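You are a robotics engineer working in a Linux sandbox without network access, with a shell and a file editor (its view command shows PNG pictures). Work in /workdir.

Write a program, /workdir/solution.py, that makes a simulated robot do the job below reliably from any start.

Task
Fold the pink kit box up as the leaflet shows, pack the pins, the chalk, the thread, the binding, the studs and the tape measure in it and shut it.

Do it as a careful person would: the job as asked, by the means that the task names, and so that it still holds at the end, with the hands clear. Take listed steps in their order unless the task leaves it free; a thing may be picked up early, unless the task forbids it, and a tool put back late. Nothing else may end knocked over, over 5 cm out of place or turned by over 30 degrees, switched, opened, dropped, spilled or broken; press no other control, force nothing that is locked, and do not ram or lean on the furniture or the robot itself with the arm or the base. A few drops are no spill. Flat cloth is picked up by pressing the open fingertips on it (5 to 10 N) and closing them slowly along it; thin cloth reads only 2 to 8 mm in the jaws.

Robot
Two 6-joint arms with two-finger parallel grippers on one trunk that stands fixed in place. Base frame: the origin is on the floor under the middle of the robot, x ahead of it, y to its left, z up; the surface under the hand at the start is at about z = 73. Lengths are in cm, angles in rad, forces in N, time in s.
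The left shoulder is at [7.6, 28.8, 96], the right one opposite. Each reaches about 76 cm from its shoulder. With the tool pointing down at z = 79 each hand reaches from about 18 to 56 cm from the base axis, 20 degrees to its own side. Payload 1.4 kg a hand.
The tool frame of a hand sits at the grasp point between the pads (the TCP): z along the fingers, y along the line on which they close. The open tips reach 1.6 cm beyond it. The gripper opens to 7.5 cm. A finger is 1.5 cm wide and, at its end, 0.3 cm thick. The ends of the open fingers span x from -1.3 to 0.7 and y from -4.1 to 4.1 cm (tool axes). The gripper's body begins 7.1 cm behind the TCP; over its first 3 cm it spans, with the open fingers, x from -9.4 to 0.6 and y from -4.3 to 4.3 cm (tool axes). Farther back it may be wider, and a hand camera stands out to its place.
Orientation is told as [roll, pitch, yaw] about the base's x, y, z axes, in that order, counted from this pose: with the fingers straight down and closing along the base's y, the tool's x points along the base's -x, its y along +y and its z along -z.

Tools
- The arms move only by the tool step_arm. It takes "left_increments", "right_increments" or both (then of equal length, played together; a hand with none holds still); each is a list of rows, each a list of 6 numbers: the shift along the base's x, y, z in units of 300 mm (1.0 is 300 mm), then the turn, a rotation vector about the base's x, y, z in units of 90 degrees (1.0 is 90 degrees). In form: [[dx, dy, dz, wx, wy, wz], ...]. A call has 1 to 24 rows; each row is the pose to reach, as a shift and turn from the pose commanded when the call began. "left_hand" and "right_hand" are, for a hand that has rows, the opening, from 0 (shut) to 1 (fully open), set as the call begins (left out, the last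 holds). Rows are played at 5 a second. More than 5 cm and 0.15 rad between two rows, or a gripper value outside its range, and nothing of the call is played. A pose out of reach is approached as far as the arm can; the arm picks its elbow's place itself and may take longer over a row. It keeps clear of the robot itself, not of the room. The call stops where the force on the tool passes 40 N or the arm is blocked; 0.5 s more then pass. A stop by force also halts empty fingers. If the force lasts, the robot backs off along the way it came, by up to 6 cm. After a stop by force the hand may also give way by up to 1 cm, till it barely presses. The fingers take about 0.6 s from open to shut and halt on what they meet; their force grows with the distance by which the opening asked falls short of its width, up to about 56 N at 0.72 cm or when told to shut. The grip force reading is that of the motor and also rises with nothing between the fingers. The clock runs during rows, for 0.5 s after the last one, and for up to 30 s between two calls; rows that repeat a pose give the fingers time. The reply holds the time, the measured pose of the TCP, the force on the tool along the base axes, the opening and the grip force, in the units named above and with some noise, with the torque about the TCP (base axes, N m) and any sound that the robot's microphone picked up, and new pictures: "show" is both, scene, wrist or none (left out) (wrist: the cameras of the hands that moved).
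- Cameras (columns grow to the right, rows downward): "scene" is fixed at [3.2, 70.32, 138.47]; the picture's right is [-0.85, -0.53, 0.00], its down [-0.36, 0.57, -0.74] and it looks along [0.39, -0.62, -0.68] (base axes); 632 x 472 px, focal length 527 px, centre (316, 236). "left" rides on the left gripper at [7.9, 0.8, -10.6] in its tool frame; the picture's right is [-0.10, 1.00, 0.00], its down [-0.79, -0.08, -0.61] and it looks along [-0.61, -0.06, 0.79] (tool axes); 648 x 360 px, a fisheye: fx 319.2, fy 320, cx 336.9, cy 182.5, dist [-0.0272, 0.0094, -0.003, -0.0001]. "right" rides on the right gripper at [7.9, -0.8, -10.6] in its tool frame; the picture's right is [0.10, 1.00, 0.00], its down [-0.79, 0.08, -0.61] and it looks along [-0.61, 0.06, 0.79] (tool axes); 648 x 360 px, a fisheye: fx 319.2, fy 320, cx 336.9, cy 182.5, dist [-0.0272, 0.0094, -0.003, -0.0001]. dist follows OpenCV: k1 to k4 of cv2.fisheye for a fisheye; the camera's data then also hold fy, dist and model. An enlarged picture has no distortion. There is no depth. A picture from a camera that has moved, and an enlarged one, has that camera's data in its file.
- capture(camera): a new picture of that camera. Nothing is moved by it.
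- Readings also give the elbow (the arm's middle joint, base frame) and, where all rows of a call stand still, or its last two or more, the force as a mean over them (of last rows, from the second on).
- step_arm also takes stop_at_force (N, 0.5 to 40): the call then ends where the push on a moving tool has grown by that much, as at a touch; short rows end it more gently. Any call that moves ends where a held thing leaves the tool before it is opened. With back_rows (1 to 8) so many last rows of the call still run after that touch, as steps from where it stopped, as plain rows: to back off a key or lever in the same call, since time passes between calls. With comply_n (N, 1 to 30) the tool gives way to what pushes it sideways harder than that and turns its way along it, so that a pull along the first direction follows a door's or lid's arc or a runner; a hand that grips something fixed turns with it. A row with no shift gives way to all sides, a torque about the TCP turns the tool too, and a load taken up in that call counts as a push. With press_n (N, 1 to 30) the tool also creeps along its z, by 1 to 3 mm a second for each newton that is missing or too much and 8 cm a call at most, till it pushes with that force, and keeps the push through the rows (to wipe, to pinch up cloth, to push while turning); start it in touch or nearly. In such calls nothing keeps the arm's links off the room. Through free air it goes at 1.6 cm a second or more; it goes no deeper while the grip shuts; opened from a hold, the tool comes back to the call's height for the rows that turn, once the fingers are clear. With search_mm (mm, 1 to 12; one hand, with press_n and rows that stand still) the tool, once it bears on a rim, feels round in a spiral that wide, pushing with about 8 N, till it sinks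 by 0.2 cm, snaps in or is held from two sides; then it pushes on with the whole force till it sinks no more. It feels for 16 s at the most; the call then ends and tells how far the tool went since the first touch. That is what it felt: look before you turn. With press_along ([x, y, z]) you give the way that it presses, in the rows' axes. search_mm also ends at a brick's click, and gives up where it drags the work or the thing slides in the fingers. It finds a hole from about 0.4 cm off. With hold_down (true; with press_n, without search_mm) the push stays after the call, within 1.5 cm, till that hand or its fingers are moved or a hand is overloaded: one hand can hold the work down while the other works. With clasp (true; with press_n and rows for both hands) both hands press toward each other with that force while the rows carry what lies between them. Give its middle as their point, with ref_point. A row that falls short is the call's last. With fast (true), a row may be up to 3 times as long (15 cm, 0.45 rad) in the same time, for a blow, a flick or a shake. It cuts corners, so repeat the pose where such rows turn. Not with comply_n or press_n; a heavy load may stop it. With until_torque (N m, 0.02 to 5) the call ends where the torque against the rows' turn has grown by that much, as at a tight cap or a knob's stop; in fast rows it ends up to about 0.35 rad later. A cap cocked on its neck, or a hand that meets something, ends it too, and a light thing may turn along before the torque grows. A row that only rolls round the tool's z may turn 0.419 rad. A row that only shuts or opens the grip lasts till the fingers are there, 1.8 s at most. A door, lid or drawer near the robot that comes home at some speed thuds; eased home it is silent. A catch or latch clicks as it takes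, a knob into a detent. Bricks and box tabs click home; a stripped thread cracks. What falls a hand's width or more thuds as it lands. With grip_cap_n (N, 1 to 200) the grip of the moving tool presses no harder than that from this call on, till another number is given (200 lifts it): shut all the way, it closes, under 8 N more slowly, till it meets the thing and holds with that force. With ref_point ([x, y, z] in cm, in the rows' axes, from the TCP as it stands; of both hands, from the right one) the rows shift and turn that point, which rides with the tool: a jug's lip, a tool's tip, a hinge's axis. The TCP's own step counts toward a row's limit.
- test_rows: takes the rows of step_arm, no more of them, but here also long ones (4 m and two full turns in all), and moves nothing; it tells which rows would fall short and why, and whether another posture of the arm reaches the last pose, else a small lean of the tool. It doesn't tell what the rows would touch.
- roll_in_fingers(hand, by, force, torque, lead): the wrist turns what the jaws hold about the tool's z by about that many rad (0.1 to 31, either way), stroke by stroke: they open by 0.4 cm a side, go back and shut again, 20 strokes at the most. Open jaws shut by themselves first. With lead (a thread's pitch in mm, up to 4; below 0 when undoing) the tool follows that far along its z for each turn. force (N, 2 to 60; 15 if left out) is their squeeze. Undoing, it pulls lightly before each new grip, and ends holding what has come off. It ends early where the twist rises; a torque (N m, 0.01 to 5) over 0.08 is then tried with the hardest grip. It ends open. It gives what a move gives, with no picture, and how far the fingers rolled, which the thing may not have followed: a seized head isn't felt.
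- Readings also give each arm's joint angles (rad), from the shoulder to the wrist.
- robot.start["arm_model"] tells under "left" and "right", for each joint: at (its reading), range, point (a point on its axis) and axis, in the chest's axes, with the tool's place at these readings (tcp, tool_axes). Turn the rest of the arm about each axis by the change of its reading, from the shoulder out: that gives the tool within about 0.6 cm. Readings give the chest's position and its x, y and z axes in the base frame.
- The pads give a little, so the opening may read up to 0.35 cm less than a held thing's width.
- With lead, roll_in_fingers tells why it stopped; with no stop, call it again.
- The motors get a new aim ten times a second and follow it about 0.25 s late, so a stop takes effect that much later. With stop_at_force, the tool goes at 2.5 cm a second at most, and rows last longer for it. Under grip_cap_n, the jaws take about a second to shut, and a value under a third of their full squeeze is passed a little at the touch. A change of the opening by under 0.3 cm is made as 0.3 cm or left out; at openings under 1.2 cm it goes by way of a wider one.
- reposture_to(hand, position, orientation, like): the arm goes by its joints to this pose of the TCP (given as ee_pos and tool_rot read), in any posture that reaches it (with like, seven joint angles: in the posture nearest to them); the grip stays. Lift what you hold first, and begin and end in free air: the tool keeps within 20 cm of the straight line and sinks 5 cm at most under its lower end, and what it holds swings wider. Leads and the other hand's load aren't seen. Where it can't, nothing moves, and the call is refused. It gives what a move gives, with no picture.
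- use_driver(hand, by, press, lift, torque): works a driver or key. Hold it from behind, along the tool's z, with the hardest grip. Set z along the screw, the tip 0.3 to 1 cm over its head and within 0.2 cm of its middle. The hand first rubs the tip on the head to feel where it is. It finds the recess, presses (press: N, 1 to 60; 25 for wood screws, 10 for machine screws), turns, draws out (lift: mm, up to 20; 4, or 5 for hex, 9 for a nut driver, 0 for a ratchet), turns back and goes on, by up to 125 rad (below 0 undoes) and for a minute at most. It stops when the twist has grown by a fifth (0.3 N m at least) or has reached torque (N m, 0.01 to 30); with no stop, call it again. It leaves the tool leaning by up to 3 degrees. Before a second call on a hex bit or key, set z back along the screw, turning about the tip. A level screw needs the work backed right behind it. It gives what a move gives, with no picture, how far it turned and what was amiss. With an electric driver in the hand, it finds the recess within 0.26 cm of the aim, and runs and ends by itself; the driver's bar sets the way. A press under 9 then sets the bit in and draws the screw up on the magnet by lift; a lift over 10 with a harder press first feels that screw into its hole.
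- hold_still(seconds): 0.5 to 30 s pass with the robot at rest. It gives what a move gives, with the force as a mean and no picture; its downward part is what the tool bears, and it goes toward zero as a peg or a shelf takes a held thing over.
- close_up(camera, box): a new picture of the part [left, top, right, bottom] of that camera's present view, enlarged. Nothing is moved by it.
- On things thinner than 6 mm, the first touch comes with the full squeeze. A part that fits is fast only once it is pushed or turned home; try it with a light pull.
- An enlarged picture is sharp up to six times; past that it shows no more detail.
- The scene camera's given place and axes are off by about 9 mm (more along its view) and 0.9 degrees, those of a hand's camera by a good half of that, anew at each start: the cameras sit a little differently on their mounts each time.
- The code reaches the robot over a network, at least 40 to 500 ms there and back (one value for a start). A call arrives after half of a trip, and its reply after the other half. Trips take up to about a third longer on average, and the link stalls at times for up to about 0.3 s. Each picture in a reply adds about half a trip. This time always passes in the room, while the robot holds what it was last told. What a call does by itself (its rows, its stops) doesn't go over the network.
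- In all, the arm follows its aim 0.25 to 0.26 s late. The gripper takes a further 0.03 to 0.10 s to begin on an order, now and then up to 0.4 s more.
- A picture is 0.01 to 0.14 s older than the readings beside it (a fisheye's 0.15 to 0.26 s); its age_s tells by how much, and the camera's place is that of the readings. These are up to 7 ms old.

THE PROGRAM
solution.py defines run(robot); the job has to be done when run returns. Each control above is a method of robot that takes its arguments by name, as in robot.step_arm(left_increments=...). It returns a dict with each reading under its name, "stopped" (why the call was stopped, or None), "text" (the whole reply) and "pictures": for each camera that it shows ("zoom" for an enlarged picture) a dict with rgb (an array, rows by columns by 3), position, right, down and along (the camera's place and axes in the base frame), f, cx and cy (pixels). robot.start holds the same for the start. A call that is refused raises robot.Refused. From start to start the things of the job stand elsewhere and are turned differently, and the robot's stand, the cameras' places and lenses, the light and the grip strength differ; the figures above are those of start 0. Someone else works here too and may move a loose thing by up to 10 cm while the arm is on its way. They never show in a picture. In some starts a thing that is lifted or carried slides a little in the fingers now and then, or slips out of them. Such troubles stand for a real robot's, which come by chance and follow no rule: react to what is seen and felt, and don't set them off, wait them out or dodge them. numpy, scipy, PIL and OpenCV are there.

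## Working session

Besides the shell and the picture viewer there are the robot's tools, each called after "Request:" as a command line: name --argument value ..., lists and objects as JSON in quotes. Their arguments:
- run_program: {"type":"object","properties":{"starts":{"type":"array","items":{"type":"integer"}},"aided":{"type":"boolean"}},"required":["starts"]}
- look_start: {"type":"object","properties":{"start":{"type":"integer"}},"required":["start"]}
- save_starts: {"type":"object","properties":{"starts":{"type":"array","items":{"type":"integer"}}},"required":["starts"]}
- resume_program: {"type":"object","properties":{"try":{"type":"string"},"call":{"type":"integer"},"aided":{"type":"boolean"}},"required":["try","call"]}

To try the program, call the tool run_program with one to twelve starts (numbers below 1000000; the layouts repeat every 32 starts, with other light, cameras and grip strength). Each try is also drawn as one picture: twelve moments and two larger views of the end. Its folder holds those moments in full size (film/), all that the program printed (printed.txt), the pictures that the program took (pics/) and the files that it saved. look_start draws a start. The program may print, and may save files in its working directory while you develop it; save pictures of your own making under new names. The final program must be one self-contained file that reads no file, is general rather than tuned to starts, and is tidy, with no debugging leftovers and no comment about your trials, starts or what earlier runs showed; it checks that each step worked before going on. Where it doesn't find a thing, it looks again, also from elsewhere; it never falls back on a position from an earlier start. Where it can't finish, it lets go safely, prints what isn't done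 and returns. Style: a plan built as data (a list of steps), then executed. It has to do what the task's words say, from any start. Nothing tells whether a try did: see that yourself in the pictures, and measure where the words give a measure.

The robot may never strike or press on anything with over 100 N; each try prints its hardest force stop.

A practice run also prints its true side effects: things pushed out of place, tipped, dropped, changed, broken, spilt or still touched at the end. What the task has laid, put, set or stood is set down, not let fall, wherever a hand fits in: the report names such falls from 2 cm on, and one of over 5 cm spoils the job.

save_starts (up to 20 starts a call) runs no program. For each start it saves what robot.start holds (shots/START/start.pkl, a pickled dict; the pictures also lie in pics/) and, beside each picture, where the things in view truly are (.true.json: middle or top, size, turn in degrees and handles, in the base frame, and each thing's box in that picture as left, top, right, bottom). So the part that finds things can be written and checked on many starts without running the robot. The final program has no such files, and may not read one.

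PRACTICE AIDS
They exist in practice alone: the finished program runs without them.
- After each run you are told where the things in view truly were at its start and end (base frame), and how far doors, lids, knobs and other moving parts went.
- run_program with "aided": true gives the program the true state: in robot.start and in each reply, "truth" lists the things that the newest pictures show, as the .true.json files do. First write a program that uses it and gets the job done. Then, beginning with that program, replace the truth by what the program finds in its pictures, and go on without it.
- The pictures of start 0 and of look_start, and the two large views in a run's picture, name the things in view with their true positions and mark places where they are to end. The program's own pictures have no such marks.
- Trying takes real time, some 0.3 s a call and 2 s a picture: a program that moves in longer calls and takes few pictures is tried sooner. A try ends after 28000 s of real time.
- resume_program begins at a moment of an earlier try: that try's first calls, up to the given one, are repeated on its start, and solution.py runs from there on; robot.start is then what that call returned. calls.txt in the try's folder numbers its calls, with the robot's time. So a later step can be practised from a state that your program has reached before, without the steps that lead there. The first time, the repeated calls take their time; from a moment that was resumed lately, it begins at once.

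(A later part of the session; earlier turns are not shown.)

Request:
run_program --starts '[47,48,49,50,51,52,53,54]' --aided true

```text
start 47: the program ran to its end; ended at 1723 s after 656 calls; force stops 0; side effects: none; picture: runs/088_start47/film.png
truly, at the start (base frame, cm): pink kit box middle [41.7, 11.1, 73.1], turned -33.0 degrees; pins middle [40.7, -36.3, 74.8], turned 175.0 degrees; pink kit box inside top [41.8, 11.3, 73.3], turned -33.0 degrees; chalk middle [32.6, -26.0, 74.7], turned 165.0 degrees; thread middle [43.4, -18.5, 74.8], turned 179.0 degrees; binding middle [33.9, -17.1, 74.8], turned 168.0 degrees; studs middle [31.2, -34.9, 74.8], turned 171.0 degrees; tape measure middle [41.9, -27.4, 74.8], turned 171.0 degrees; pink kit box inner wall middle [33.0, -2.3, 73.1], turned to -0.0 degrees (shut 90.0, open 0.0); pink kit box wall top middle [34.5, -0.1, 73.1], turned to -0.0 degrees (shut 90.0, open 0.0); pink kit box front wall middle [35.9, 2.2, 73.1], turned to -0.0 degrees (shut 90.0, open 0.0); pink kit box left front ear middle [24.9, 9.1, 73.1], turned to -0.0 degrees (shut 90.0, open 0.0); small work board middle [37.3, -26.7, 73.4], turned 171.0 degrees; pink kit box left side middle [30.7, 18.2, 73.1], turned to 0.0 degrees (shut 90.0, open 0.0); pink kit box right front ear middle [46.8, -5.0, 73.1], turned to -0.0 degrees (shut 90.0, open 0.0); pink kit box right side middle [52.7, 4.0, 73.1], turned to 0.0 degrees (shut 90.0, open 0.0)
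truly, at the end (base frame, cm): pink kit box middle [37.2, 9.6, 73.1], turned 12.0 degrees; pink kit box inside top [37.2, 9.8, 73.3], turned 12.0 degrees; small work board middle [37.3, -26.7, 73.4], turned 171.0 degrees; pink kit box back wall middle [35.5, 17.7, 75.6], turned to 87.4 degrees (shut 90.0, open 0.0); pink kit box lid middle [37.1, 10.3, 77.8], turned to 93.4 degrees (shut 90.0, open 0.0); pink kit box left back ear middle [27.8, 15.6, 75.6], turned to 89.6 degrees (shut 90.0, open 0.0); pink kit box right side middle [47.7, 11.8, 75.6], turned to 89.4 degrees (shut 90.0, open 0.0); pink kit box left lid wing middle [27.2, 7.9, 76.0], turned to 92.5 degrees (shut 90.0, open 0.0); pink kit box wall top middle [38.9, 1.9, 78.0], turned to 78.0 degrees (shut 90.0, open 0.0); pink kit box left side middle [26.8, 7.4, 75.6], turned to 89.4 degrees (shut 90.0, open 0.0); pink kit box lid flap middle [38.7, 2.8, 75.7], turned to 86.3 degrees (shut 90.0, open 0.0); pink kit box inner wall middle [38.8, 2.3, 75.7], turned to 100.9 degrees (shut 90.0, open 0.0); pink kit box front wall middle [38.9, 1.6, 75.6], turned to 89.5 degrees (shut 90.0, open 0.0)
truly, parts that move: pink kit box inner wall turns from 90 (shut) to 0 (open) degrees: -0 at the start, -0.2 to 127.9 on the way, 100.9 at the end; pink kit box wall top turns from 90 (shut) to 0 (open) degrees: -0 at the start, -0.5 to 80.7 on the way, 78 at the end; pink kit box front wall turns from 90 (shut) to 0 (open) degrees: -0 at the start, -0.2 to 90.6 on the way, 89.5 at the end; pink kit box left front ear turns from 90 (shut) to 0 (open) degrees: -0 at the start, -20.8 to 147.7 on the way, 89.6 at the end; pink kit box left side turns from 90 (shut) to 0 (open) degrees: 0 at the start, 0 to 145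 on the way, 89.4 at the end; pink kit box right front ear turns from 90 (shut) to 0 (open) degrees: -0 at the start, -19.1 to 154.5 on the way, 89.6 at the end; pink kit box right side turns from 90 (shut) to 0 (open) degrees: 0 at the start, 0 to 144.4 on the way, 89.4 at the end; pink kit box left back ear turns from 90 (shut) to 0 (open) degrees: 0 at the start, -21.1 to 146.4 on the way, 89.6 at the end
The box is folded, packed and shut.
cpu 116

start 48: the program ran to its end; ended at 1958 s after 822 calls; force stops 0; side effects: none; picture: runs/088_start48/film.png
truly, at the start (base frame, cm): pink kit box middle [36.9, 13.4, 73.1], turned -98.0 degrees; pins middle [34.8, -22.7, 74.8], turned 33.0 degrees; pink kit box inside top [37.1, 13.4, 73.3], turned -98.0 degrees; chalk middle [47.5, -25.9, 74.7], turned 23.0 degrees; thread middle [43.5, -38.4, 74.8], turned 37.0 degrees; binding middle [51.9, -33.7, 74.8], turned 26.0 degrees; studs middle [43.1, -18.0, 74.8], turned 29.0 degrees; tape measure middle [39.3, -30.5, 74.8], turned 29.0 degrees; pink kit box right front ear middle [24.5, 1.9, 73.1], turned to -0.0 degrees (shut 90.0, open 0.0); pink kit box right side middle [35.1, 0.5, 73.1], turned to 0.0 degrees (shut 90.0, open 0.0); pink kit box front wall middle [26.4, 14.9, 73.1], turned to -0.0 degrees (shut 90.0, open 0.0); pink kit box wall top middle [23.7, 15.2, 73.1], turned to -0.0 degrees (shut 90.0, open 0.0); pink kit box inner wall middle [21.1, 15.6, 73.1], turned to -0.0 degrees (shut 90.0, open 0.0); pink kit box right back ear middle [45.5, -1.0, 73.1], turned to 0.0 degrees (shut 90.0, open 0.0); pink kit box back wall middle [47.4, 11.9, 73.1], turned to -0.0 degrees (shut 90.0, open 0.0); small work board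 middle [43.3, -28.2, 73.4], turned 29.0 degrees
truly, at the end (base frame, cm): pink kit box middle [39.9, 6.5, 73.1], turned 7.0 degrees; pink kit box inside top [39.9, 6.7, 73.3], turned 7.0 degrees; small work board middle [43.3, -28.2, 73.4], turned 29.0 degrees; pink kit box back wall middle [38.9, 14.7, 75.6], turned to 87.5 degrees (shut 90.0, open 0.0); pink kit box left back ear middle [31.1, 13.4, 75.6], turned to 89.4 degrees (shut 90.0, open 0.0); pink kit box lid middle [39.8, 7.2, 77.8], turned to 93.7 degrees (shut 90.0, open 0.0); pink kit box right side middle [50.5, 7.8, 75.6], turned to 89.4 degrees (shut 90.0, open 0.0); pink kit box left lid wing middle [29.8, 5.8, 75.9], turned to 92.0 degrees (shut 90.0, open 0.0); pink kit box wall top middle [40.9, -1.3, 78.0], turned to 75.6 degrees (shut 90.0, open 0.0); pink kit box left side middle [29.3, 5.3, 75.6], turned to 89.6 degrees (shut 90.0, open 0.0); pink kit box front wall middle [40.9, -1.6, 75.6], turned to 89.6 degrees (shut 90.0, open 0.0); pink kit box inner wall middle [40.8, -0.9, 75.8], turned to 103.3 degrees (shut 90.0, open 0.0); pink kit box lid flap middle [40.8, -0.4, 75.7], turned to 86.0 degrees (shut 90.0, open 0.0)
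truly, parts that move: pink kit box right front ear turns from 90 (shut) to 0 (open) degrees: -0 at the start, -18.3 to 154 on the way, 89.6 at the end; pink kit box right side turns from 90 (shut) to 0 (open) degrees: 0 at the start, 0 to 144.1 on the way, 89.4 at the end; pink kit box front wall turns from 90 (shut) to 0 (open) degrees: -0 at the start, -0.3 to 90.7 on the way, 89.6 at the end; pink kit box wall top turns from 90 (shut) to 0 (open) degrees: -0 at the start, -2.3 to 80.5 on the way, 75.6 at the end; pink kit box inner wall turns from 90 (shut) to 0 (open) degrees: -0 at the start, -0.1 to 143.3 on the way, 103.3 at the end; pink kit box right back ear turns from 90 (shut) to 0 (open) degrees: 0 at the start, -18.7 to 143.4 on the way, 89.5 at the end; pink kit box back wall turns from 90 (shut) to 0 (open) degrees: -0 at the start, -1.6 to 90.5 on the way, 87.5 at the end; pink kit box left side turns from 90 (shut) to 0 (open) degrees: 0 at the start, 0 to 143.4 on the way, 89.6 at the end
While locking the inner wall: stopped in row 8 (right hand): the arm was blocked; the commanded pose is now the measured one
While folding the lid flap: the flap is not between the jaws
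The box is folded, packed and shut.
cpu 163

start 49: the program ran to its end; ended at 1702 s after 637 calls; force stops 0; side effects: none; picture: runs/088_start49/film.png
truly, at the start (base frame, cm): pink kit box middle [40.9, 13.9, 73.1], turned 56.0 degrees; pins middle [28.5, -35.8, 74.8], turned 140.0 degrees; pink kit box inside top [40.8, 14.0, 73.3], turned 56.0 degrees; chalk middle [27.8, -22.6, 74.7], turned 130.0 degrees; thread middle [40.9, -22.8, 74.8], turned 144.0 degrees; binding middle [34.0, -16.1, 74.8], turned 133.0 degrees; studs middle [21.5, -29.1, 74.8], turned 136.0 degrees; tape measure middle [34.6, -29.1, 74.8], turned 136.0 degrees; pink kit box left side middle [33.7, 3.0, 73.1], turned to 0.0 degrees (shut 90.0, open 0.0); pink kit box left back ear middle [24.9, 8.9, 73.1], turned to 0.0 degrees (shut 90.0, open 0.0); small work board middle [31.2, -25.9, 73.4], turned 136.0 degrees; pink kit box left front ear middle [42.6, -2.9, 73.1], turned to -0.0 degrees (shut 90.0, open 0.0); pink kit box left lid wing middle [16.8, 15.5, 73.1], turned to 0.0 degrees (shut 90.0, open 0.0); pink kit box back wall middle [32.1, 19.8, 73.1], turned to -0.0 degrees (shut 90.0, open 0.0); pink kit box front wall middle [49.7, 8.0, 73.1], turned to -0.0 degrees (shut 90.0, open 0.0); pink kit box wall top middle [52.0, 6.5, 73.1], turned to -0.0 degrees (shut 90.0, open 0.0)
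truly, at the end (base frame, cm): pink kit box middle [32.4, 12.1, 73.1], turned 5.0 degrees; pink kit box inside top [32.4, 12.3, 73.3], turned 5.0 degrees; pink kit box back wall middle [31.7, 20.3, 75.6], turned to 87.5 degrees (shut 90.0, open 0.0); pink kit box lid middle [32.4, 12.8, 77.7], turned to 94.2 degrees (shut 90.0, open 0.0); small work board middle [31.2, -25.9, 73.4], turned 136.0 degrees; pink kit box right lid wing middle [42.5, 13.4, 75.9], turned to 92.5 degrees (shut 90.0, open 0.0); pink kit box right side middle [43.0, 13.0, 75.6], turned to 90.0 degrees (shut 90.0, open 0.0); pink kit box left back ear middle [23.8, 19.2, 75.6], turned to 89.7 degrees (shut 90.0, open 0.0); pink kit box wall top middle [33.1, 4.3, 78.0], turned to 78.0 degrees (shut 90.0, open 0.0); pink kit box left lid wing middle [22.3, 11.7, 75.9], turned to 92.4 degrees (shut 90.0, open 0.0); pink kit box lid flap middle [33.0, 5.1, 75.5], turned to 85.5 degrees (shut 90.0, open 0.0); pink kit box inner wall middle [33.1, 4.7, 75.7], turned to 100.9 degrees (shut 90.0, open 0.0); pink kit box left side middle [21.8, 11.2, 75.6], turned to 89.5 degrees (shut 90.0, open 0.0); pink kit box front wall middle [33.1, 4.0, 75.6], turned to 89.5 degrees (shut 90.0, open 0.0)
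truly, parts that move: pink kit box left side turns from 90 (shut) to 0 (open) degrees: 0 at the start, 0 to 143.9 on the way, 89.5 at the end; pink kit box left back ear turns from 90 (shut) to 0 (open) degrees: 0 at the start, -18.3 to 145.6 on the way, 89.7 at the end; pink kit box left front ear turns from 90 (shut) to 0 (open) degrees: -0 at the start, -17.9 to 147.7 on the way, 89.6 at the end; pink kit box left lid wing turns from 90 (shut) to 0 (open) degrees: 0 at the start, 0 to 156.5 on the way, 92.4 at the end; pink kit box back wall turns from 90 (shut) to 0 (open) degrees: -0 at the start, -1 to 90.5 on the way, 87.5 at the end; pink kit box front wall turns from 90 (shut) to 0 (open) degrees: -0 at the start, -0.2 to 90.7 on the way, 89.5 at the end; pink kit box wall top turns from 90 (shut) to 0 (open) degrees: -0 at the start, -0.1 to 80.6 on the way, 78 at the end; pink kit box right back ear turns from 90 (shut) to 0 (open) degrees: 0 at the start, -20.3 to 154.4 on the way, 89.5 at the end
The box is folded, packed and shut.
cpu 88

start 50: the program ran to its end; ended at 1649 s after 671 calls; force stops 1, the hardest at 40 N; side effects: none; picture: runs/088_start50/film.png
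truly, at the start (base frame, cm): pink kit box middle [42.4, 15.1, 73.1], turned -88.0 degrees; pins middle [56.7, -8.7, 74.8], turned -57.0 degrees; pink kit box inside top [42.6, 15.1, 73.3], turned -88.0 degrees; chalk middle [53.6, -21.5, 74.7], turned -67.0 degrees; thread middle [41.0, -17.6, 74.8], turned -53.0 degrees; binding middle [45.8, -26.0, 74.8], turned -64.0 degrees; studs middle [61.4, -17.1, 74.8], turned -61.0 degrees; tape measure middle [49.0, -13.3, 74.8], turned -61.0 degrees; pink kit box front wall middle [31.9, 14.8, 73.1], turned to -0.0 degrees (shut 90.0, open 0.0); pink kit box wall top middle [29.1, 14.7, 73.1], turned to -0.0 degrees (shut 90.0, open 0.0); pink kit box inner wall middle [26.4, 14.6, 73.1], turned to -0.0 degrees (shut 90.0, open 0.0); pink kit box right front ear middle [32.1, 1.7, 73.1], turned to -0.0 degrees (shut 90.0, open 0.0); pink kit box right side middle [42.9, 2.0, 73.1], turned to 0.0 degrees (shut 90.0, open 0.0); pink kit box left front ear middle [31.3, 27.8, 73.1], turned to -0.0 degrees (shut 90.0, open 0.0); pink kit box left side middle [42.0, 28.2, 73.1], turned to 0.0 degrees (shut 90.0, open 0.0); pink kit box back wall middle [53.0, 15.5, 73.1], turned to -0.0 degrees (shut 90.0, open 0.0)
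truly, at the end (base frame, cm): pink kit box middle [37.2, 4.7, 73.1], turned 6.0 degrees; pink kit box inside top [37.2, 4.9, 73.3], turned 6.0 degrees; pink kit box back wall middle [36.4, 12.9, 75.6], turned to 87.4 degrees (shut 90.0, open 0.0); small work board middle [51.2, -17.3, 73.4], turned -61.0 degrees; pink kit box left back ear middle [28.5, 11.7, 75.6], turned to 89.4 degrees (shut 90.0, open 0.0); pink kit box lid middle [37.2, 5.4, 77.8], turned to 93.5 degrees (shut 90.0, open 0.0); pink kit box wall top middle [38.1, -3.1, 78.0], turned to 78.9 degrees (shut 90.0, open 0.0); pink kit box right lid wing middle [47.3, 6.2, 76.0], turned to 90.6 degrees (shut 90.0, open 0.0); pink kit box right side middle [47.8, 5.8, 75.6], turned to 90.0 degrees (shut 90.0, open 0.0); pink kit box front wall middle [38.1, -3.4, 75.6], turned to 89.5 degrees (shut 90.0, open 0.0); pink kit box inner wall middle [38.0, -2.7, 75.7], turned to 100.1 degrees (shut 90.0, open 0.0); pink kit box lid flap middle [38.0, -2.3, 75.7], turned to 86.2 degrees (shut 90.0, open 0.0); pink kit box left lid wing middle [27.1, 4.1, 76.0], turned to 92.8 degrees (shut 90.0, open 0.0); pink kit box left side middle [26.6, 3.6, 75.6], turned to 89.7 degrees (shut 90.0, open 0.0)
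truly, parts that move: pink kit box front wall turns from 90 (shut) to 0 (open) degrees: -0 at the start, -0.1 to 90.6 on the way, 89.5 at the end; pink kit box wall top turns from 90 (shut) to 0 (open) degrees: -0 at the start, -0.3 to 81.6 on the way, 78.9 at the end; pink kit box inner wall turns from 90 (shut) to 0 (open) degrees: -0 at the start, -0 to 125.4 on the way, 100.1 at the end; pink kit box right front ear turns from 90 (shut) to 0 (open) degrees: -0 at the start, -25.7 to 153.2 on the way, 89.6 at the end; pink kit box right side turns from 90 (shut) to 0 (open) degrees: 0 at the start, 0 to 146.8 on the way, 90 at the end; pink kit box left front ear turns from 90 (shut) to 0 (open) degrees: -0 at the start, -11.9 to 148.1 on the way, 89.6 at the end; pink kit box left side turns from 90 (shut) to 0 (open) degrees: 0 at the start, 0 to 141.7 on the way, 89.7 at the end; pink kit box back wall turns from 90 (shut) to 0 (open) degrees: -0 at the start, -2.3 to 90.5 on the way, 87.4 at the end
While lifting the left side: stopped in row 9 (left hand): the force on the tool passed its limit at 40 N (the readings are from after the stop); the commanded pose is now the measured one
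While packing the studs: the studs lay elsewhere
The box is folded, packed and shut.
cpu 100

start 51: the program ran to its end; ended at 2004 s after 750 calls; force stops 0; side effects: none; picture: runs/088_start51/film.png
truly, at the start (base frame, cm): pink kit box middle [48.1, 23.5, 73.1], turned 43.0 degrees; pins middle [39.0, -13.5, 74.8], turned 74.0 degrees; pink kit box inside top [48.0, 23.7, 73.3], turned 43.0 degrees; chalk middle [50.7, -7.6, 74.7], turned 64.0 degrees; thread middle [55.9, -19.7, 74.8], turned 78.0 degrees; binding middle [59.2, -10.7, 74.8], turned 67.0 degrees; studs middle [42.3, -4.5, 74.8], turned 70.0 degrees; tape measure middle [47.5, -16.4, 74.8], turned 70.0 degrees; pink kit box left side middle [38.5, 14.7, 73.1], turned to 0.0 degrees (shut 90.0, open 0.0); pink kit box left back ear middle [31.4, 22.5, 73.1], turned to 0.0 degrees (shut 90.0, open 0.0); small work board middle [49.1, -12.1, 73.4], turned 70.0 degrees; pink kit box back wall middle [41.0, 31.3, 73.1], turned to -0.0 degrees (shut 90.0, open 0.0); pink kit box left front ear middle [45.8, 6.8, 73.1], turned to -0.0 degrees (shut 90.0, open 0.0); pink kit box left lid wing middle [25.1, 30.8, 73.1], turned to 0.0 degrees (shut 90.0, open 0.0); pink kit box front wall middle [55.3, 15.7, 73.1], turned to -0.0 degrees (shut 90.0, open 0.0); pink kit box lid middle [34.2, 38.8, 73.1], turned to 0.0 degrees (shut 90.0, open 0.0)
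truly, at the end (base frame, cm): pink kit box middle [30.7, 11.9, 73.1], turned 4.0 degrees; pink kit box back wall middle [30.1, 20.2, 75.6], turned to 87.5 degrees (shut 90.0, open 0.0); pink kit box right lid wing middle [40.7, 13.0, 75.9], turned to 92.2 degrees (shut 90.0, open 0.0); pink kit box lid middle [30.6, 12.6, 77.7], turned to 94.2 degrees (shut 90.0, open 0.0); pink kit box right side middle [41.3, 12.6, 75.6], turned to 90.0 degrees (shut 90.0, open 0.0); pink kit box left back ear middle [22.2, 19.2, 75.6], turned to 89.4 degrees (shut 90.0, open 0.0); small work board middle [49.4, -12.8, 73.4], turned 70.0 degrees; pink kit box wall top middle [31.2, 4.1, 78.0], turned to 77.3 degrees (shut 90.0, open 0.0); pink kit box inner wall middle [31.1, 4.5, 75.7], turned to 101.6 degrees (shut 90.0, open 0.0); pink kit box left lid wing middle [20.5, 11.7, 75.9], turned to 91.8 degrees (shut 90.0, open 0.0); pink kit box front wall middle [31.2, 3.8, 75.6], turned to 89.6 degrees (shut 90.0, open 0.0); pink kit box left side middle [20.0, 11.2, 75.6], turned to 89.5 degrees (shut 90.0, open 0.0)
truly, parts that move: pink kit box left side turns from 90 (shut) to 0 (open) degrees: 0 at the start, 0 to 143.5 on the way, 89.5 at the end; pink kit box left back ear turns from 90 (shut) to 0 (open) degrees: 0 at the start, -17.1 to 145.9 on the way, 89.4 at the end; pink kit box back wall turns from 90 (shut) to 0 (open) degrees: -0 at the start, -1.2 to 90.5 on the way, 87.5 at the end; pink kit box left front ear turns from 90 (shut) to 0 (open) degrees: -0 at the start, -16.8 to 147.5 on the way, 89.6 at the end; pink kit box left lid wing turns from 90 (shut) to 0 (open) degrees: 0 at the start, 0 to 155.7 on the way, 91.8 at the end; pink kit box front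 wall turns from 90 (shut) to 0 (open) degrees: -0 at the start, -0.2 to 90.6 on the way, 89.6 at the end; pink kit box lid turns from 90 (shut) to 0 (open) degrees: 0 at the start, -0.2 to 94.2 on the way, 94.2 at the end; pink kit box right back ear turns from 90 (shut) to 0 (open) degrees: 0 at the start, -17.3 to 154 on the way, 89.4 at the end
The box is folded, packed and shut.
cpu 150

start 52: the program ran to its end; ended at 1590 s after 662 calls; force stops 0; side effects: none; picture: runs/088_start52/film.png
truly, at the start (base frame, cm): pink kit box middle [39.4, 11.8, 73.1], turned -82.0 degrees; pins middle [38.1, -27.7, 74.8], turned -168.0 degrees; pink kit box inside top [39.6, 11.8, 73.3], turned -82.0 degrees; chalk middle [27.4, -20.1, 74.7], turned -178.0 degrees; thread middle [35.7, -9.9, 74.8], turned -164.0 degrees; binding middle [26.2, -11.2, 74.8], turned -175.0 degrees; studs middle [28.6, -29.0, 74.8], turned -172.0 degrees; tape measure middle [36.7, -18.8, 74.8], turned -172.0 degrees; pink kit box wall top middle [26.2, 10.0, 73.1], turned to -0.0 degrees (shut 90.0, open 0.0); pink kit box front wall middle [28.9, 10.4, 73.1], turned to -0.0 degrees (shut 90.0, open 0.0); pink kit box right front ear middle [30.6, -2.6, 73.1], turned to -0.0 degrees (shut 90.0, open 0.0); pink kit box inner wall middle [23.6, 9.6, 73.1], turned to -0.0 degrees (shut 90.0, open 0.0); small work board middle [32.2, -19.4, 73.4], turned -172.0 degrees; pink kit box right side middle [41.2, -1.1, 73.1], turned to 0.0 degrees (shut 90.0, open 0.0); pink kit box left front ear middle [27.0, 23.3, 73.1], turned to -0.0 degrees (shut 90.0, open 0.0); pink kit box left side middle [37.6, 24.8, 73.1], turned to 0.0 degrees (shut 90.0, open 0.0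)
truly, at the end (base frame, cm): pink kit box middle [40.6, 9.2, 73.1], turned 10.0 degrees; pink kit box inside top [40.5, 9.4, 73.3], turned 10.0 degrees; pink kit box back wall middle [39.1, 17.4, 75.6], turned to 87.5 degrees (shut 90.0, open 0.0); pink kit box lid middle [40.5, 9.9, 77.7], turned to 94.2 degrees (shut 90.0, open 0.0); pink kit box left back ear middle [31.3, 15.5, 75.6], turned to 89.4 degrees (shut 90.0, open 0.0); small work board middle [32.2, -19.5, 73.4], turned -172.0 degrees; pink kit box right side middle [51.1, 11.1, 75.6], turned to 89.6 degrees (shut 90.0, open 0.0); pink kit box left lid wing middle [30.5, 7.9, 75.9], turned to 92.6 degrees (shut 90.0, open 0.0); pink kit box left side middle [30.1, 7.3, 75.6], turned to 89.6 degrees (shut 90.0, open 0.0); pink kit box wall top middle [42.0, 1.5, 78.0], turned to 77.9 degrees (shut 90.0, open 0.0); pink kit box inner wall middle [41.9, 1.9, 75.7], turned to 101.1 degrees (shut 90.0, open 0.0); pink kit box front wall middle [42.0, 1.2, 75.6], turned to 89.5 degrees (shut 90.0, open 0.0)
truly, parts that move: pink kit box wall top turns from 90 (shut) to 0 (open) degrees: -0 at the start, -1.4 to 80.5 on the way, 77.9 at the end; pink kit box front wall turns from 90 (shut) to 0 (open) degrees: -0 at the start, -0.3 to 90.6 on the way, 89.5 at the end; pink kit box right front ear turns from 90 (shut) to 0 (open) degrees: -0 at the start, -18.7 to 154.7 on the way, 89.6 at the end; pink kit box inner wall turns from 90 (shut) to 0 (open) degrees: -0 at the start, -0.1 to 127.7 on the way, 101.1 at the end; pink kit box right side turns from 90 (shut) to 0 (open) degrees: 0 at the start, 0 to 144.2 on the way, 89.6 at the end; pink kit box left front ear turns from 90 (shut) to 0 (open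) degrees: -0 at the start, -14.7 to 147.2 on the way, 89.6 at the end; pink kit box left side turns from 90 (shut) to 0 (open) degrees: 0 at the start, 0 to 143 on the way, 89.6 at the end; pink kit box left back ear turns from 90 (shut) to 0 (open) degrees: 0 at the start, -15 to 144.4 on the way, 89.4 at the end
While packing the binding: the binding lay elsewhere
The box is folded, packed and shut.
cpu 96

start 53: the program ran to its end; ended at 1760 s after 699 calls; force stops 0; side effects: none; picture: runs/088_start53/film.png
truly, at the start (base frame, cm): pink kit box middle [43.5, 19.1, 73.1], turned 28.0 degrees; pins middle [41.3, -17.6, 74.8], turned -73.0 degrees; pink kit box inside top [43.5, 19.2, 73.3], turned 28.0 degrees; chalk middle [34.7, -28.9, 74.7], turned -83.0 degrees; thread middle [23.8, -21.6, 74.8], turned -69.0 degrees; binding middle [25.9, -31.0, 74.8], turned -80.0 degrees; studs middle [43.5, -26.9, 74.8], turned -77.0 degrees; tape measure middle [32.6, -19.8, 74.8], turned -77.0 degrees; pink kit box left front ear middle [37.1, 3.5, 73.1], turned to -0.0 degrees (shut 90.0, open 0.0); pink kit box left side middle [32.0, 13.0, 73.1], turned to 0.0 degrees (shut 90.0, open 0.0); pink kit box left back ear middle [27.1, 22.3, 73.1], turned to 0.0 degrees (shut 90.0, open 0.0); small work board middle [33.6, -24.3, 73.4], turned -77.0 degrees; pink kit box front wall middle [48.5, 9.8, 73.1], turned to -0.0 degrees (shut 90.0, open 0.0); pink kit box wall top middle [49.8, 7.3, 73.1], turned to -0.0 degrees (shut 90.0, open 0.0); pink kit box inner wall middle [51.1, 5.0, 73.1], turned to -0.0 degrees (shut 90.0, open 0.0); pink kit box back wall middle [38.6, 28.4, 73.1], turned to -0.0 degrees (shut 90.0, open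 0.0)
truly, at the end (base frame, cm): pink kit box middle [35.6, 6.5, 73.1], turned 3.0 degrees; small work board middle [33.6, -24.3, 73.4], turned -77.0 degrees; pink kit box back wall middle [35.2, 14.7, 75.6], turned to 87.4 degrees (shut 90.0, open 0.0); pink kit box lid middle [35.5, 7.2, 77.8], turned to 93.6 degrees (shut 90.0, open 0.0); pink kit box left back ear middle [27.2, 13.9, 75.6], turned to 89.4 degrees (shut 90.0, open 0.0); pink kit box right lid wing middle [45.7, 7.4, 76.0], turned to 92.2 degrees (shut 90.0, open 0.0); pink kit box right side middle [46.2, 7.0, 75.6], turned to 89.5 degrees (shut 90.0, open 0.0); pink kit box wall top middle [36.0, -1.4, 78.0], turned to 77.6 degrees (shut 90.0, open 0.0); pink kit box left lid wing middle [25.4, 6.4, 76.0], turned to 92.5 degrees (shut 90.0, open 0.0); kit box leaflet middle [74.8, 25.6, 86.3], turned -77.0 degrees; pink kit box front wall middle [36.0, -1.7, 75.6], turned to 89.5 degrees (shut 90.0, open 0.0); pink kit box left side middle [24.9, 5.9, 75.6], turned to 89.6 degrees (shut 90.0, open 0.0); pink kit box inner wall middle [36.0, -1.0, 75.7], turned to 101.3 degrees (shut 90.0, open 0.0); pink kit box lid flap middle [35.9, -0.6, 75.7], turned to 86.1 degrees (shut 90.0, open 0.0)
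truly, parts that move: pink kit box left front ear turns from 90 (shut) to 0 (open) degrees: -0 at the start, -16.5 to 147.3 on the way, 89.6 at the end; pink kit box left side turns from 90 (shut) to 0 (open) degrees: 0 at the start, 0 to 143.4 on the way, 89.6 at the end; pink kit box left back ear turns from 90 (shut) to 0 (open) degrees: 0 at the start, -16.8 to 147.5 on the way, 89.4 at the end; pink kit box front wall turns from 90 (shut) to 0 (open) degrees: -0 at the start, -0.2 to 90.6 on the way, 89.5 at the end; pink kit box wall top turns from 90 (shut) to 0 (open) degrees: -0 at the start, -1.1 to 80.4 on the way, 77.6 at the end; pink kit box inner wall turns from 90 (shut) to 0 (open) degrees: -0 at the start, -0 to 128.3 on the way, 101.3 at the end; pink kit box back wall turns from 90 (shut) to 0 (open) degrees: -0 at the start, -1.1 to 90.5 on the way, 87.4 at the end; pink kit box lid turns from 90 (shut) to 0 (open) degrees: 0 at the start, -0.1 to 93.6 on the way, 93.6 at the end
While packing the studs: the jaws did not close on the studs
The box is folded, packed and shut.
cpu 104

start 54: the program ran to its end; ended at 2071 s after 876 calls; force stops 0; side effects: none; picture: runs/088_start54/film.png
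truly, at the start (base frame, cm): pink kit box middle [51.9, 24.2, 73.1], turned -15.0 degrees; pins middle [47.0, -24.7, 74.8], turned 176.0 degrees; pink kit box inside top [51.9, 24.4, 73.3], turned -15.0 degrees; chalk middle [38.9, -14.4, 74.7], turned 166.0 degrees; thread middle [49.7, -6.9, 74.8], turned 180.0 degrees; binding middle [40.2, -5.5, 74.8], turned 169.0 degrees; studs middle [37.5, -23.3, 74.8], turned 172.0 degrees; tape measure middle [48.2, -15.8, 74.8], turned 172.0 degrees; pink kit box left front ear middle [36.5, 17.1, 73.1], turned to -0.0 degrees (shut 90.0, open 0.0); pink kit box inner wall middle [47.8, 8.7, 73.1], turned to -0.0 degrees (shut 90.0, open 0.0); pink kit box wall top middle [48.5, 11.3, 73.1], turned to -0.0 degrees (shut 90.0, open 0.0); pink kit box front wall middle [49.2, 14.0, 73.1], turned to -0.0 degrees (shut 90.0, open 0.0); small work board middle [43.6, -15.1, 73.4], turned 172.0 degrees; pink kit box left side middle [39.2, 27.5, 73.1], turned to 0.0 degrees (shut 90.0, open 0.0); pink kit box left back ear middle [41.9, 37.7, 73.1], turned to 0.0 degrees (shut 90.0, open 0.0); pink kit box right front ear middle [61.8, 10.5, 73.1], turned to -0.0 degrees (shut 90.0, open 0.0)
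truly, at the end (base frame, cm): pink kit box middle [34.6, 14.4, 73.1], turned 8.0 degrees; pink kit box back wall middle [33.5, 22.6, 75.6], turned to 87.4 degrees (shut 90.0, open 0.0); pink kit box lid middle [34.5, 15.1, 77.8], turned to 93.7 degrees (shut 90.0, open 0.0); pink kit box right lid wing middle [44.6, 16.3, 75.9], turned to 92.7 degrees (shut 90.0, open 0.0); pink kit box right side middle [45.1, 15.9, 75.6], turned to 90.7 degrees (shut 90.0, open 0.0); pink kit box left back ear middle [25.6, 21.1, 75.6], turned to 89.4 degrees (shut 90.0, open 0.0); small work board middle [43.6, -15.1, 73.4], turned 172.0 degrees; pink kit box wall top middle [35.7, 6.7, 78.0], turned to 77.3 degrees (shut 90.0, open 0.0); pink kit box left lid wing middle [24.5, 13.4, 75.9], turned to 92.2 degrees (shut 90.0, open 0.0); pink kit box inner wall middle [35.7, 7.0, 75.7], turned to 101.6 degrees (shut 90.0, open 0.0); pink kit box left side middle [24.1, 12.9, 75.6], turned to 89.4 degrees (shut 90.0, open 0.0); pink kit box front wall middle [35.8, 6.3, 75.6], turned to 89.6 degrees (shut 90.0, open 0.0)
truly, parts that move: pink kit box left front ear turns from 90 (shut) to 0 (open) degrees: -0 at the start, -18.2 to 147.4 on the way, 89.6 at the end; pink kit box inner wall turns from 90 (shut) to 0 (open) degrees: -0 at the start, -0.2 to 126.3 on the way, 101.6 at the end; pink kit box wall top turns from 90 (shut) to 0 (open) degrees: -0 at the start, -0.3 to 80.1 on the way, 77.3 at the end; pink kit box front wall turns from 90 (shut) to 0 (open) degrees: -0 at the start, -0.2 to 90.6 on the way, 89.6 at the end; pink kit box left side turns from 90 (shut) to 0 (open) degrees: 0 at the start, 0 to 144.1 on the way, 89.4 at the end; pink kit box left back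 ear turns from 90 (shut) to 0 (open) degrees: 0 at the start, -18.6 to 146.3 on the way, 89.4 at the end; pink kit box right front ear turns from 90 (shut) to 0 (open) degrees: -0 at the start, -17.1 to 154.9 on the way, 89.6 at the end; pink kit box back wall turns from 90 (shut) to 0 (open) degrees: -0 at the start, -1.6 to 90.5 on the way, 87.4 at the end
The box is folded, packed and shut.
cpu 172
```

View /workdir/runs/088_start48/film.png

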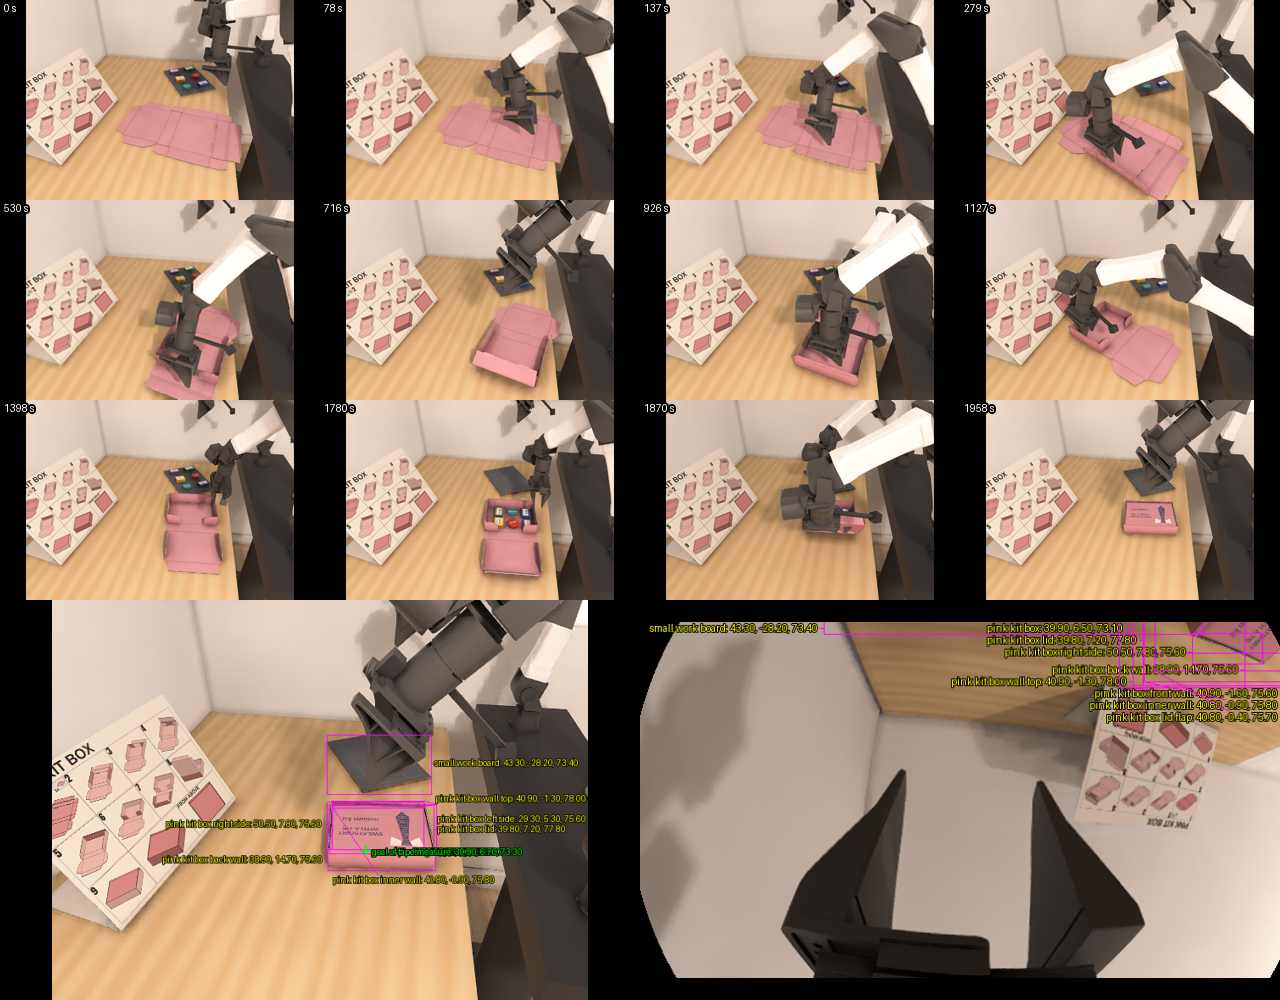

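```bash
cd /workdir; mkdir -p bak/089; cp src/*.py bak/089/; for s in 48 50 52 53; do echo "--- $s"; ./det 088_$s -t 3 2; done; for s in 47 48 49 50 51 52 53 54; do echo "--- $s $(grep -c slide runs/088_start$s/detail.txt) slides"; grep MENDED runs/088_start$s/detail.txt | cut -c1-170; grep -h "==" runs/088_start$s/detail.txt | awk '{c[$3]++} END{for(k in c) if(c[k]>1) printf "%s x%d; ",k,c[k]; print ""}'; done
```

```text
--- 48
612 == 8 locking the inner wall ([5.0, -8.2], 1, 0) 1.9
619 see r 0.86 (38,27,167) e[0. 0.7 1.1]
629 see l 0.94 (38,27,167) e[0. 0.6 1.1]
649 STOP stopped in row 8 (right hand): the arm was blocked []
While locking the inner wall: stopped in row 8 (right hand): the arm was blocked
716 see llrrs 0.87 MENDED !rfe5/17 (38,27,167) e[0.1 0.4 0.8] wt=0/13 iw=108/75
735 == 8 locking the inner wall ([5.0, -8.2], 1, 0) 1.9
--
847 == 8 locking the inner wall ([5.0, -8.2], 1, 0) 1.9
851 see r 0.73 !fw38/100 !lfe7/27 !rfe0/12 (38,27,168) e[0.1 0.5 0.5] iw=75/85
870 see l 0.75 MENDED !lfe0/36 !rfe3/19 (38,27,168) e[0.1 0.5 0.6] wt=19/10 iw=22/85
917 ['heard: click, click']
926 see lrs 0.97 (38,27,168) e[0.1 0.5 0.7] fw=90/90 wt=80/79 iw=100/100 ls=90/89 lfe=89/90
--
1446 see l 0.82 (40,2,6) e[0.3 0.6 1. ] lf=26/8
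1448 == 16 folding the lid flap ([0.0, 28.2], 1, 0) 2.0
1453 see l 0.94 (40,2,6) e[0.3 0.7 0.8] lf=12/8
While folding the lid flap: the flap is not between the jaws
1523 see llrrs 0.85 (40,1,6) e[0.3 0.7 0.9] wt=84/78 lf=6/8
1525 == 15 lifting the lid flap ([0.0, 28.2], 1, 0) 2.0
--- 50
88 things {'pins': 0.2, 'chalk': 0.6, 'thread': 0.5, 'binding': 1.3, 'studs': 1.1, 'tape measure': 1.2}
92 == 0 lifting the left side ([-10.6, -2.7], 1, 0) 1.8
97 see l 0.93 (43,15,-88) e[0.3 0. -0.3]
112 STOP stopped in row 9 (left hand): the force on the tool passed its limit at 40 N  []
While lifting the left side: stopped in row 9 (left hand): the force on the tool passed its limit at 40 N 
172 see llrrs 0.82 !bw6/31 (42,15,-88) e[-0. -0. -0.3] ls=3/16
174 == 0 lifting the left side ([-10.6, -2.7], 1, 0) 1.8
--
1340 thing binding True [0.13] [0.2 -0.1 -0.9] [-6.1 3.5 269.5]
1342 == 23 packing the studs ('right', (0, 300, 7)) 2.0
1347 thing studs True [0.03] [0.2 -0.1 0. ] 
While packing the studs: the studs lay elsewhere
1410 see llrrs 0.90 (37,4,5) e[0.1 0.2 -0.6]
1416 == 23 packing the studs ('right', (-24, 210, 0)) 2.0
--
1557 == 26 shutting the lid ([0, 0], 1, 0) 1.4
1563 see r 0.98 (38,4,5) e[0.1 0.3 -0.8]
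1583 see rs 0.97 (37,4,5) e[0.1 0.3 -0.7] bw=92/90 l=59/60 lbe=87/90 rbe=88/90
1637 see rls 0.94 (37,5,6) e[0.1 0.2 -0.2] l=92/94 lf=86/86
The box is folded, packed and shut.
--- 52
1221 == 22 packing the binding ('left', (0, 180, 0)) 2.0
1231 thing binding True [0.04] [-0.1 -0.1 0.7] 
1234 thing binding True [0.03] [-0.2 0. -0.1] 
While packing the binding: the binding lay elsewhere
1295 see llrrs 0.84 (46,16,27) e[-0.2 0.1 -0.1] lf=55/58
1300 == 22 packing the binding ('left', (10, 180, 0)) 2.0
--- 53
1392 thing binding True [0.05] [-0.6 -0.3 -0.5] [-6.5 3.8 -630.2]
1395 == 23 packing the studs ('right', (0, 300, 0)) 2.0
1402 thing studs True [0.03] [-0.6 -0.3 0. ] 
While packing the studs: the jaws did not close on the studs
1478 see llrrs 0.83 (35,3,-15) e[-0.5 -0.3 -0.5]
1483 == 23 packing the studs ('right', (0, 300, 0)) 2.0
--- 47 8 slides
147 see ls 0.81 MENDED !bw0/15 !rfe3/13 (29,31,-33) e[ 0.5 -0.2 -0.6]
680 see lr 0.88 MENDED !lfe8/32 (41,26,-177) e[ 0.4 -0.5 -0.7] fw=51/51
0 x2; 2 x2; 6 x2; 11 x2; 13 x2; 
--- 48 7 slides
606 see lr 0.84 MENDED !lfe22/46 (37,27,167) e[-0.1  0.5  1.3] fw=54/51 iw=13/20
716 see llrrs 0.87 MENDED !rfe5/17 (38,27,167) e[0.1 0.4 0.8] wt=0/13 iw=108/75
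742 see r 0.75 MENDED !lfe5/24 !rfe1/13 (38,27,167) e[0.1 0.5 0.9] fw=38/52 iw=101/75
870 see l 0.75 MENDED !lfe0/36 !rfe3/19 (38,27,168) e[0.1 0.5 0.6] wt=19/10 iw=22/85
1592 see ls 0.93 MENDED (40,1,6) e[0.4 0.6 1. ] lf=59/59
0 x2; 2 x2; 6 x3; 8 x3; 11 x3; 13 x2; 15 x3; 16 x2; 
--- 49 6 slides
2 x2; 6 x3; 11 x2; 
--- 50 5 slides
635 see lr 0.87 MENDED (37,27,172) e[ 0.1  0.2 -0.3] fw=50/50
1209 see ls 0.89 MENDED (38,4,5) e[ 0.2  0.2 -0.6] lf=58/58
0 x2; 2 x2; 6 x2; 11 x2; 13 x2; 23 x2; 
--- 51 8 slides
0 x2; 2 x4; 6 x2; 8 x2; 11 x2; 13 x2; 
--- 52 5 slides
0 x2; 6 x3; 11 x2; 13 x2; 22 x2; 
--- 53 7 slides
436 see lr 0.96 MENDED (37,24,171) e[-0.6 -0.2  0.2] lfe=86/86
0 x2; 2 x2; 6 x3; 13 x2; 23 x2; 
--- 54 8 slides
0 x3; 2 x4; 6 x3; 8 x4; 11 x3; 13 x2; 15 x2; 
```

```bash
cd /workdir; ./det 088_54 | awk '/== 7/{p=1} /== 9/{p=0} p' | cut -c1-170; echo; ./det 088_48 575 930; echo; ./det 088_51 | awk '/== 7/{p=1} /== 9/{p=0} p'| cut -c1-170; echo; ./det 088_53 1395 1500
```

```text
719 == 7 raising the front wall ([0.0, -13.6], 1, -10) 0.9
731 see r 0.88 (38,33,-178) e[-1. 0.1 -0.1]
743 see l 0.84 (37,33,-178) e[-1.1 0. 0.1]
772 see lr 0.90 (38,33,-178) e[-1.1 0. 0.6] fw=49/49
774 == 8 locking the inner wall ([5.0, -8.2], 1, 0) 0.9
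786 see r 0.89 (38,33,-179) e[-1. 0. 0.5]
796 see l 0.74 (38,33,-179) e[-1. 0. 0.5]
808 STOP stopped in row 5 (left hand): the held thing left the tool []
809 STOP stopped in row 2 (left hand): the held thing left the tool []
812 STOP stopped in row 7 (left hand): the held thing left the tool []
878 see lrs 0.92 !lfe7/20 (38,33,-178) e[-1. -0. 0.5] wt=35/34 iw=74/74
884 == 8 locking the inner wall ([5.0, -8.2], 1, 0) 0.8
897 see r 0.83 !lfe4/20 (38,33,-178) e[-0.9 0. 0.5]
909 see l 0.71 !rs38/78 (38,33,-178) e[-1. 0.1 0.6]
985 see lrs 0.93 !lfe3/19 (38,33,-179) e[-0.9 -0. 0.3]
991 == 8 locking the inner wall ([5.0, -8.2], 1, 0) 0.8
1002 see r 0.86 !lfe4/19 (38,33,-179) e[-0.9 0. 0.3]
1012 see l 0.80 (38,33,-179) e[-0.9 0.1 0.3]
1027 STOP stopped in row 3 (left hand): the held thing left the tool []
1094 see lrs 0.91 !lfe5/20 (38,33,-179) e[-1. -0.1 -0.1] wt=39/35
1100 == 8 locking the inner wall ([5.0, -8.2], 1, 0) 0.8
1113 see r 0.89 !lfe7/15 (38,33,-179) e[-1. -0. -0.1]
1123 see l 0.87 (38,33,-179) e[-1. -0. -0.]
1138 STOP stopped in row 3 (left hand): the held thing left the tool []
1171 ['heard: click, click']
1179 see lrs 0.95 (38,33,-179) e[-0.9 -0.1 0.8] fw=89/90 wt=80/79 iw=100/100 ls=90/89 lfe=85/90 rs=89/89

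575 see l 0.79 !lfe3/12 !rfe1/12 !rbe5/11 (37,27,167) e[0. 0.7 1.2]
606 see lr 0.84 MENDED !lfe22/46 (37,27,167) e[-0.1 0.5 1.3] fw=54/51 iw=13/20
612 == 8 locking the inner wall ([5.0, -8.2], 1, 0) 1.9
619 see r 0.86 (38,27,167) e[0. 0.7 1.1]
629 see l 0.94 (38,27,167) e[0. 0.6 1.1]
642 STOP stopped in row 4 (left hand): the held thing left the tool []
646 STOP stopped in row 6 (left hand): the held thing left the tool []
649 STOP stopped in row 8 (right hand): the arm was blocked []
While locking the inner wall: stopped in row 8 (right hand): the arm was blocked
716 see llrrs 0.87 MENDED !rfe5/17 (38,27,167) e[0.1 0.4 0.8] wt=0/13 iw=108/75
735 == 8 locking the inner wall ([5.0, -8.2], 1, 0) 1.9
742 see r 0.75 MENDED !lfe5/24 !rfe1/13 (38,27,167) e[0.1 0.5 0.9] fw=38/52 iw=101/75
756 see l 0.71 !lfe3/18 !rfe1/20 (37,26,167) e[0. 0.4 1. ] fw=46/52 wt=-0/13 iw=96/75
837 see lrs 0.82 !lfe7/27 !rfe3/16 (38,27,168) e[0.1 0.5 0.6] fw=51/52 wt=23/10 iw=74/85
847 == 8 locking the inner wall ([5.0, -8.2], 1, 0) 1.9
851 see r 0.73 !fw38/100 !lfe7/27 !rfe0/12 (38,27,168) e[0.1 0.5 0.5] iw=75/85
870 see l 0.75 MENDED !lfe0/36 !rfe3/19 (38,27,168) e[0.1 0.5 0.6] wt=19/10 iw=22/85
886 STOP stopped in row 6 (left hand): the held thing left the tool []
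891 STOP stopped in row 4 (left hand): the held thing left the tool []
917 ['heard: click, click']
926 see lrs 0.97 (38,27,168) e[0.1 0.5 0.7] fw=90/90 wt=80/79 iw=100/100 ls=90/89 lfe=89/90
928 == 9 turning in the left back ear (1, 148) 1.9

684 == 7 raising the front wall ([3.5, -13.6], 1, 0) 0.9
699 see r 0.92 (34,35,-170) e[-0.6 0.4 0.5]
712 see l 0.88 !rbe6/14 (34,35,-169) e[-0.6 0.4 0.6]
744 see lr 0.89 (34,35,-170) e[-0.7 0.3 0.4] fw=45/47
748 == 8 locking the inner wall ([5.0, -8.2], 1, 0) 0.9
759 see r 0.91 (34,35,-170) e[-0.6 0.3 0.3]
771 see l 0.88 (34,35,-170) e[-0.7 0.3 0.3]
793 STOP stopped in row 6 (left hand): the held thing left the tool []
856 see lrs 0.89 !lfe5/20 (34,35,-170) e[-0.5 0.3 0.2] fw=52/52 wt=38/35 iw=72/73
864 == 8 locking the inner wall ([5.0, -8.2], 1, 0) 0.9
877 see r 0.85 !lfe4/18 (34,35,-170) e[-0.5 0.3 0.2]
890 see l 0.92 (34,35,-170) e[-0.6 0.3 0.3]
928 ['heard: click, click']
937 see lrs 0.97 (34,35,-170) e[-0.6 0.2 0.1] fw=89/90 wt=80/79 iw=100/100 ls=90/89 lfe=86/90

1395 == 23 packing the studs ('right', (0, 300, 0)) 2.0
1402 thing studs True [0.03] [-0.6 -0.3 0. ] 
While packing the studs: the jaws did not close on the studs
1478 see llrrs 0.83 (35,3,-15) e[-0.5 -0.3 -0.5]
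1483 == 23 packing the studs ('right', (0, 300, 0)) 2.0
1491 thing studs True [0.08, 0.18] [-0.6 -0.1 0. ] 
1493 thing studs True [0.03] [-0.7 -0.1 0. ] 
```

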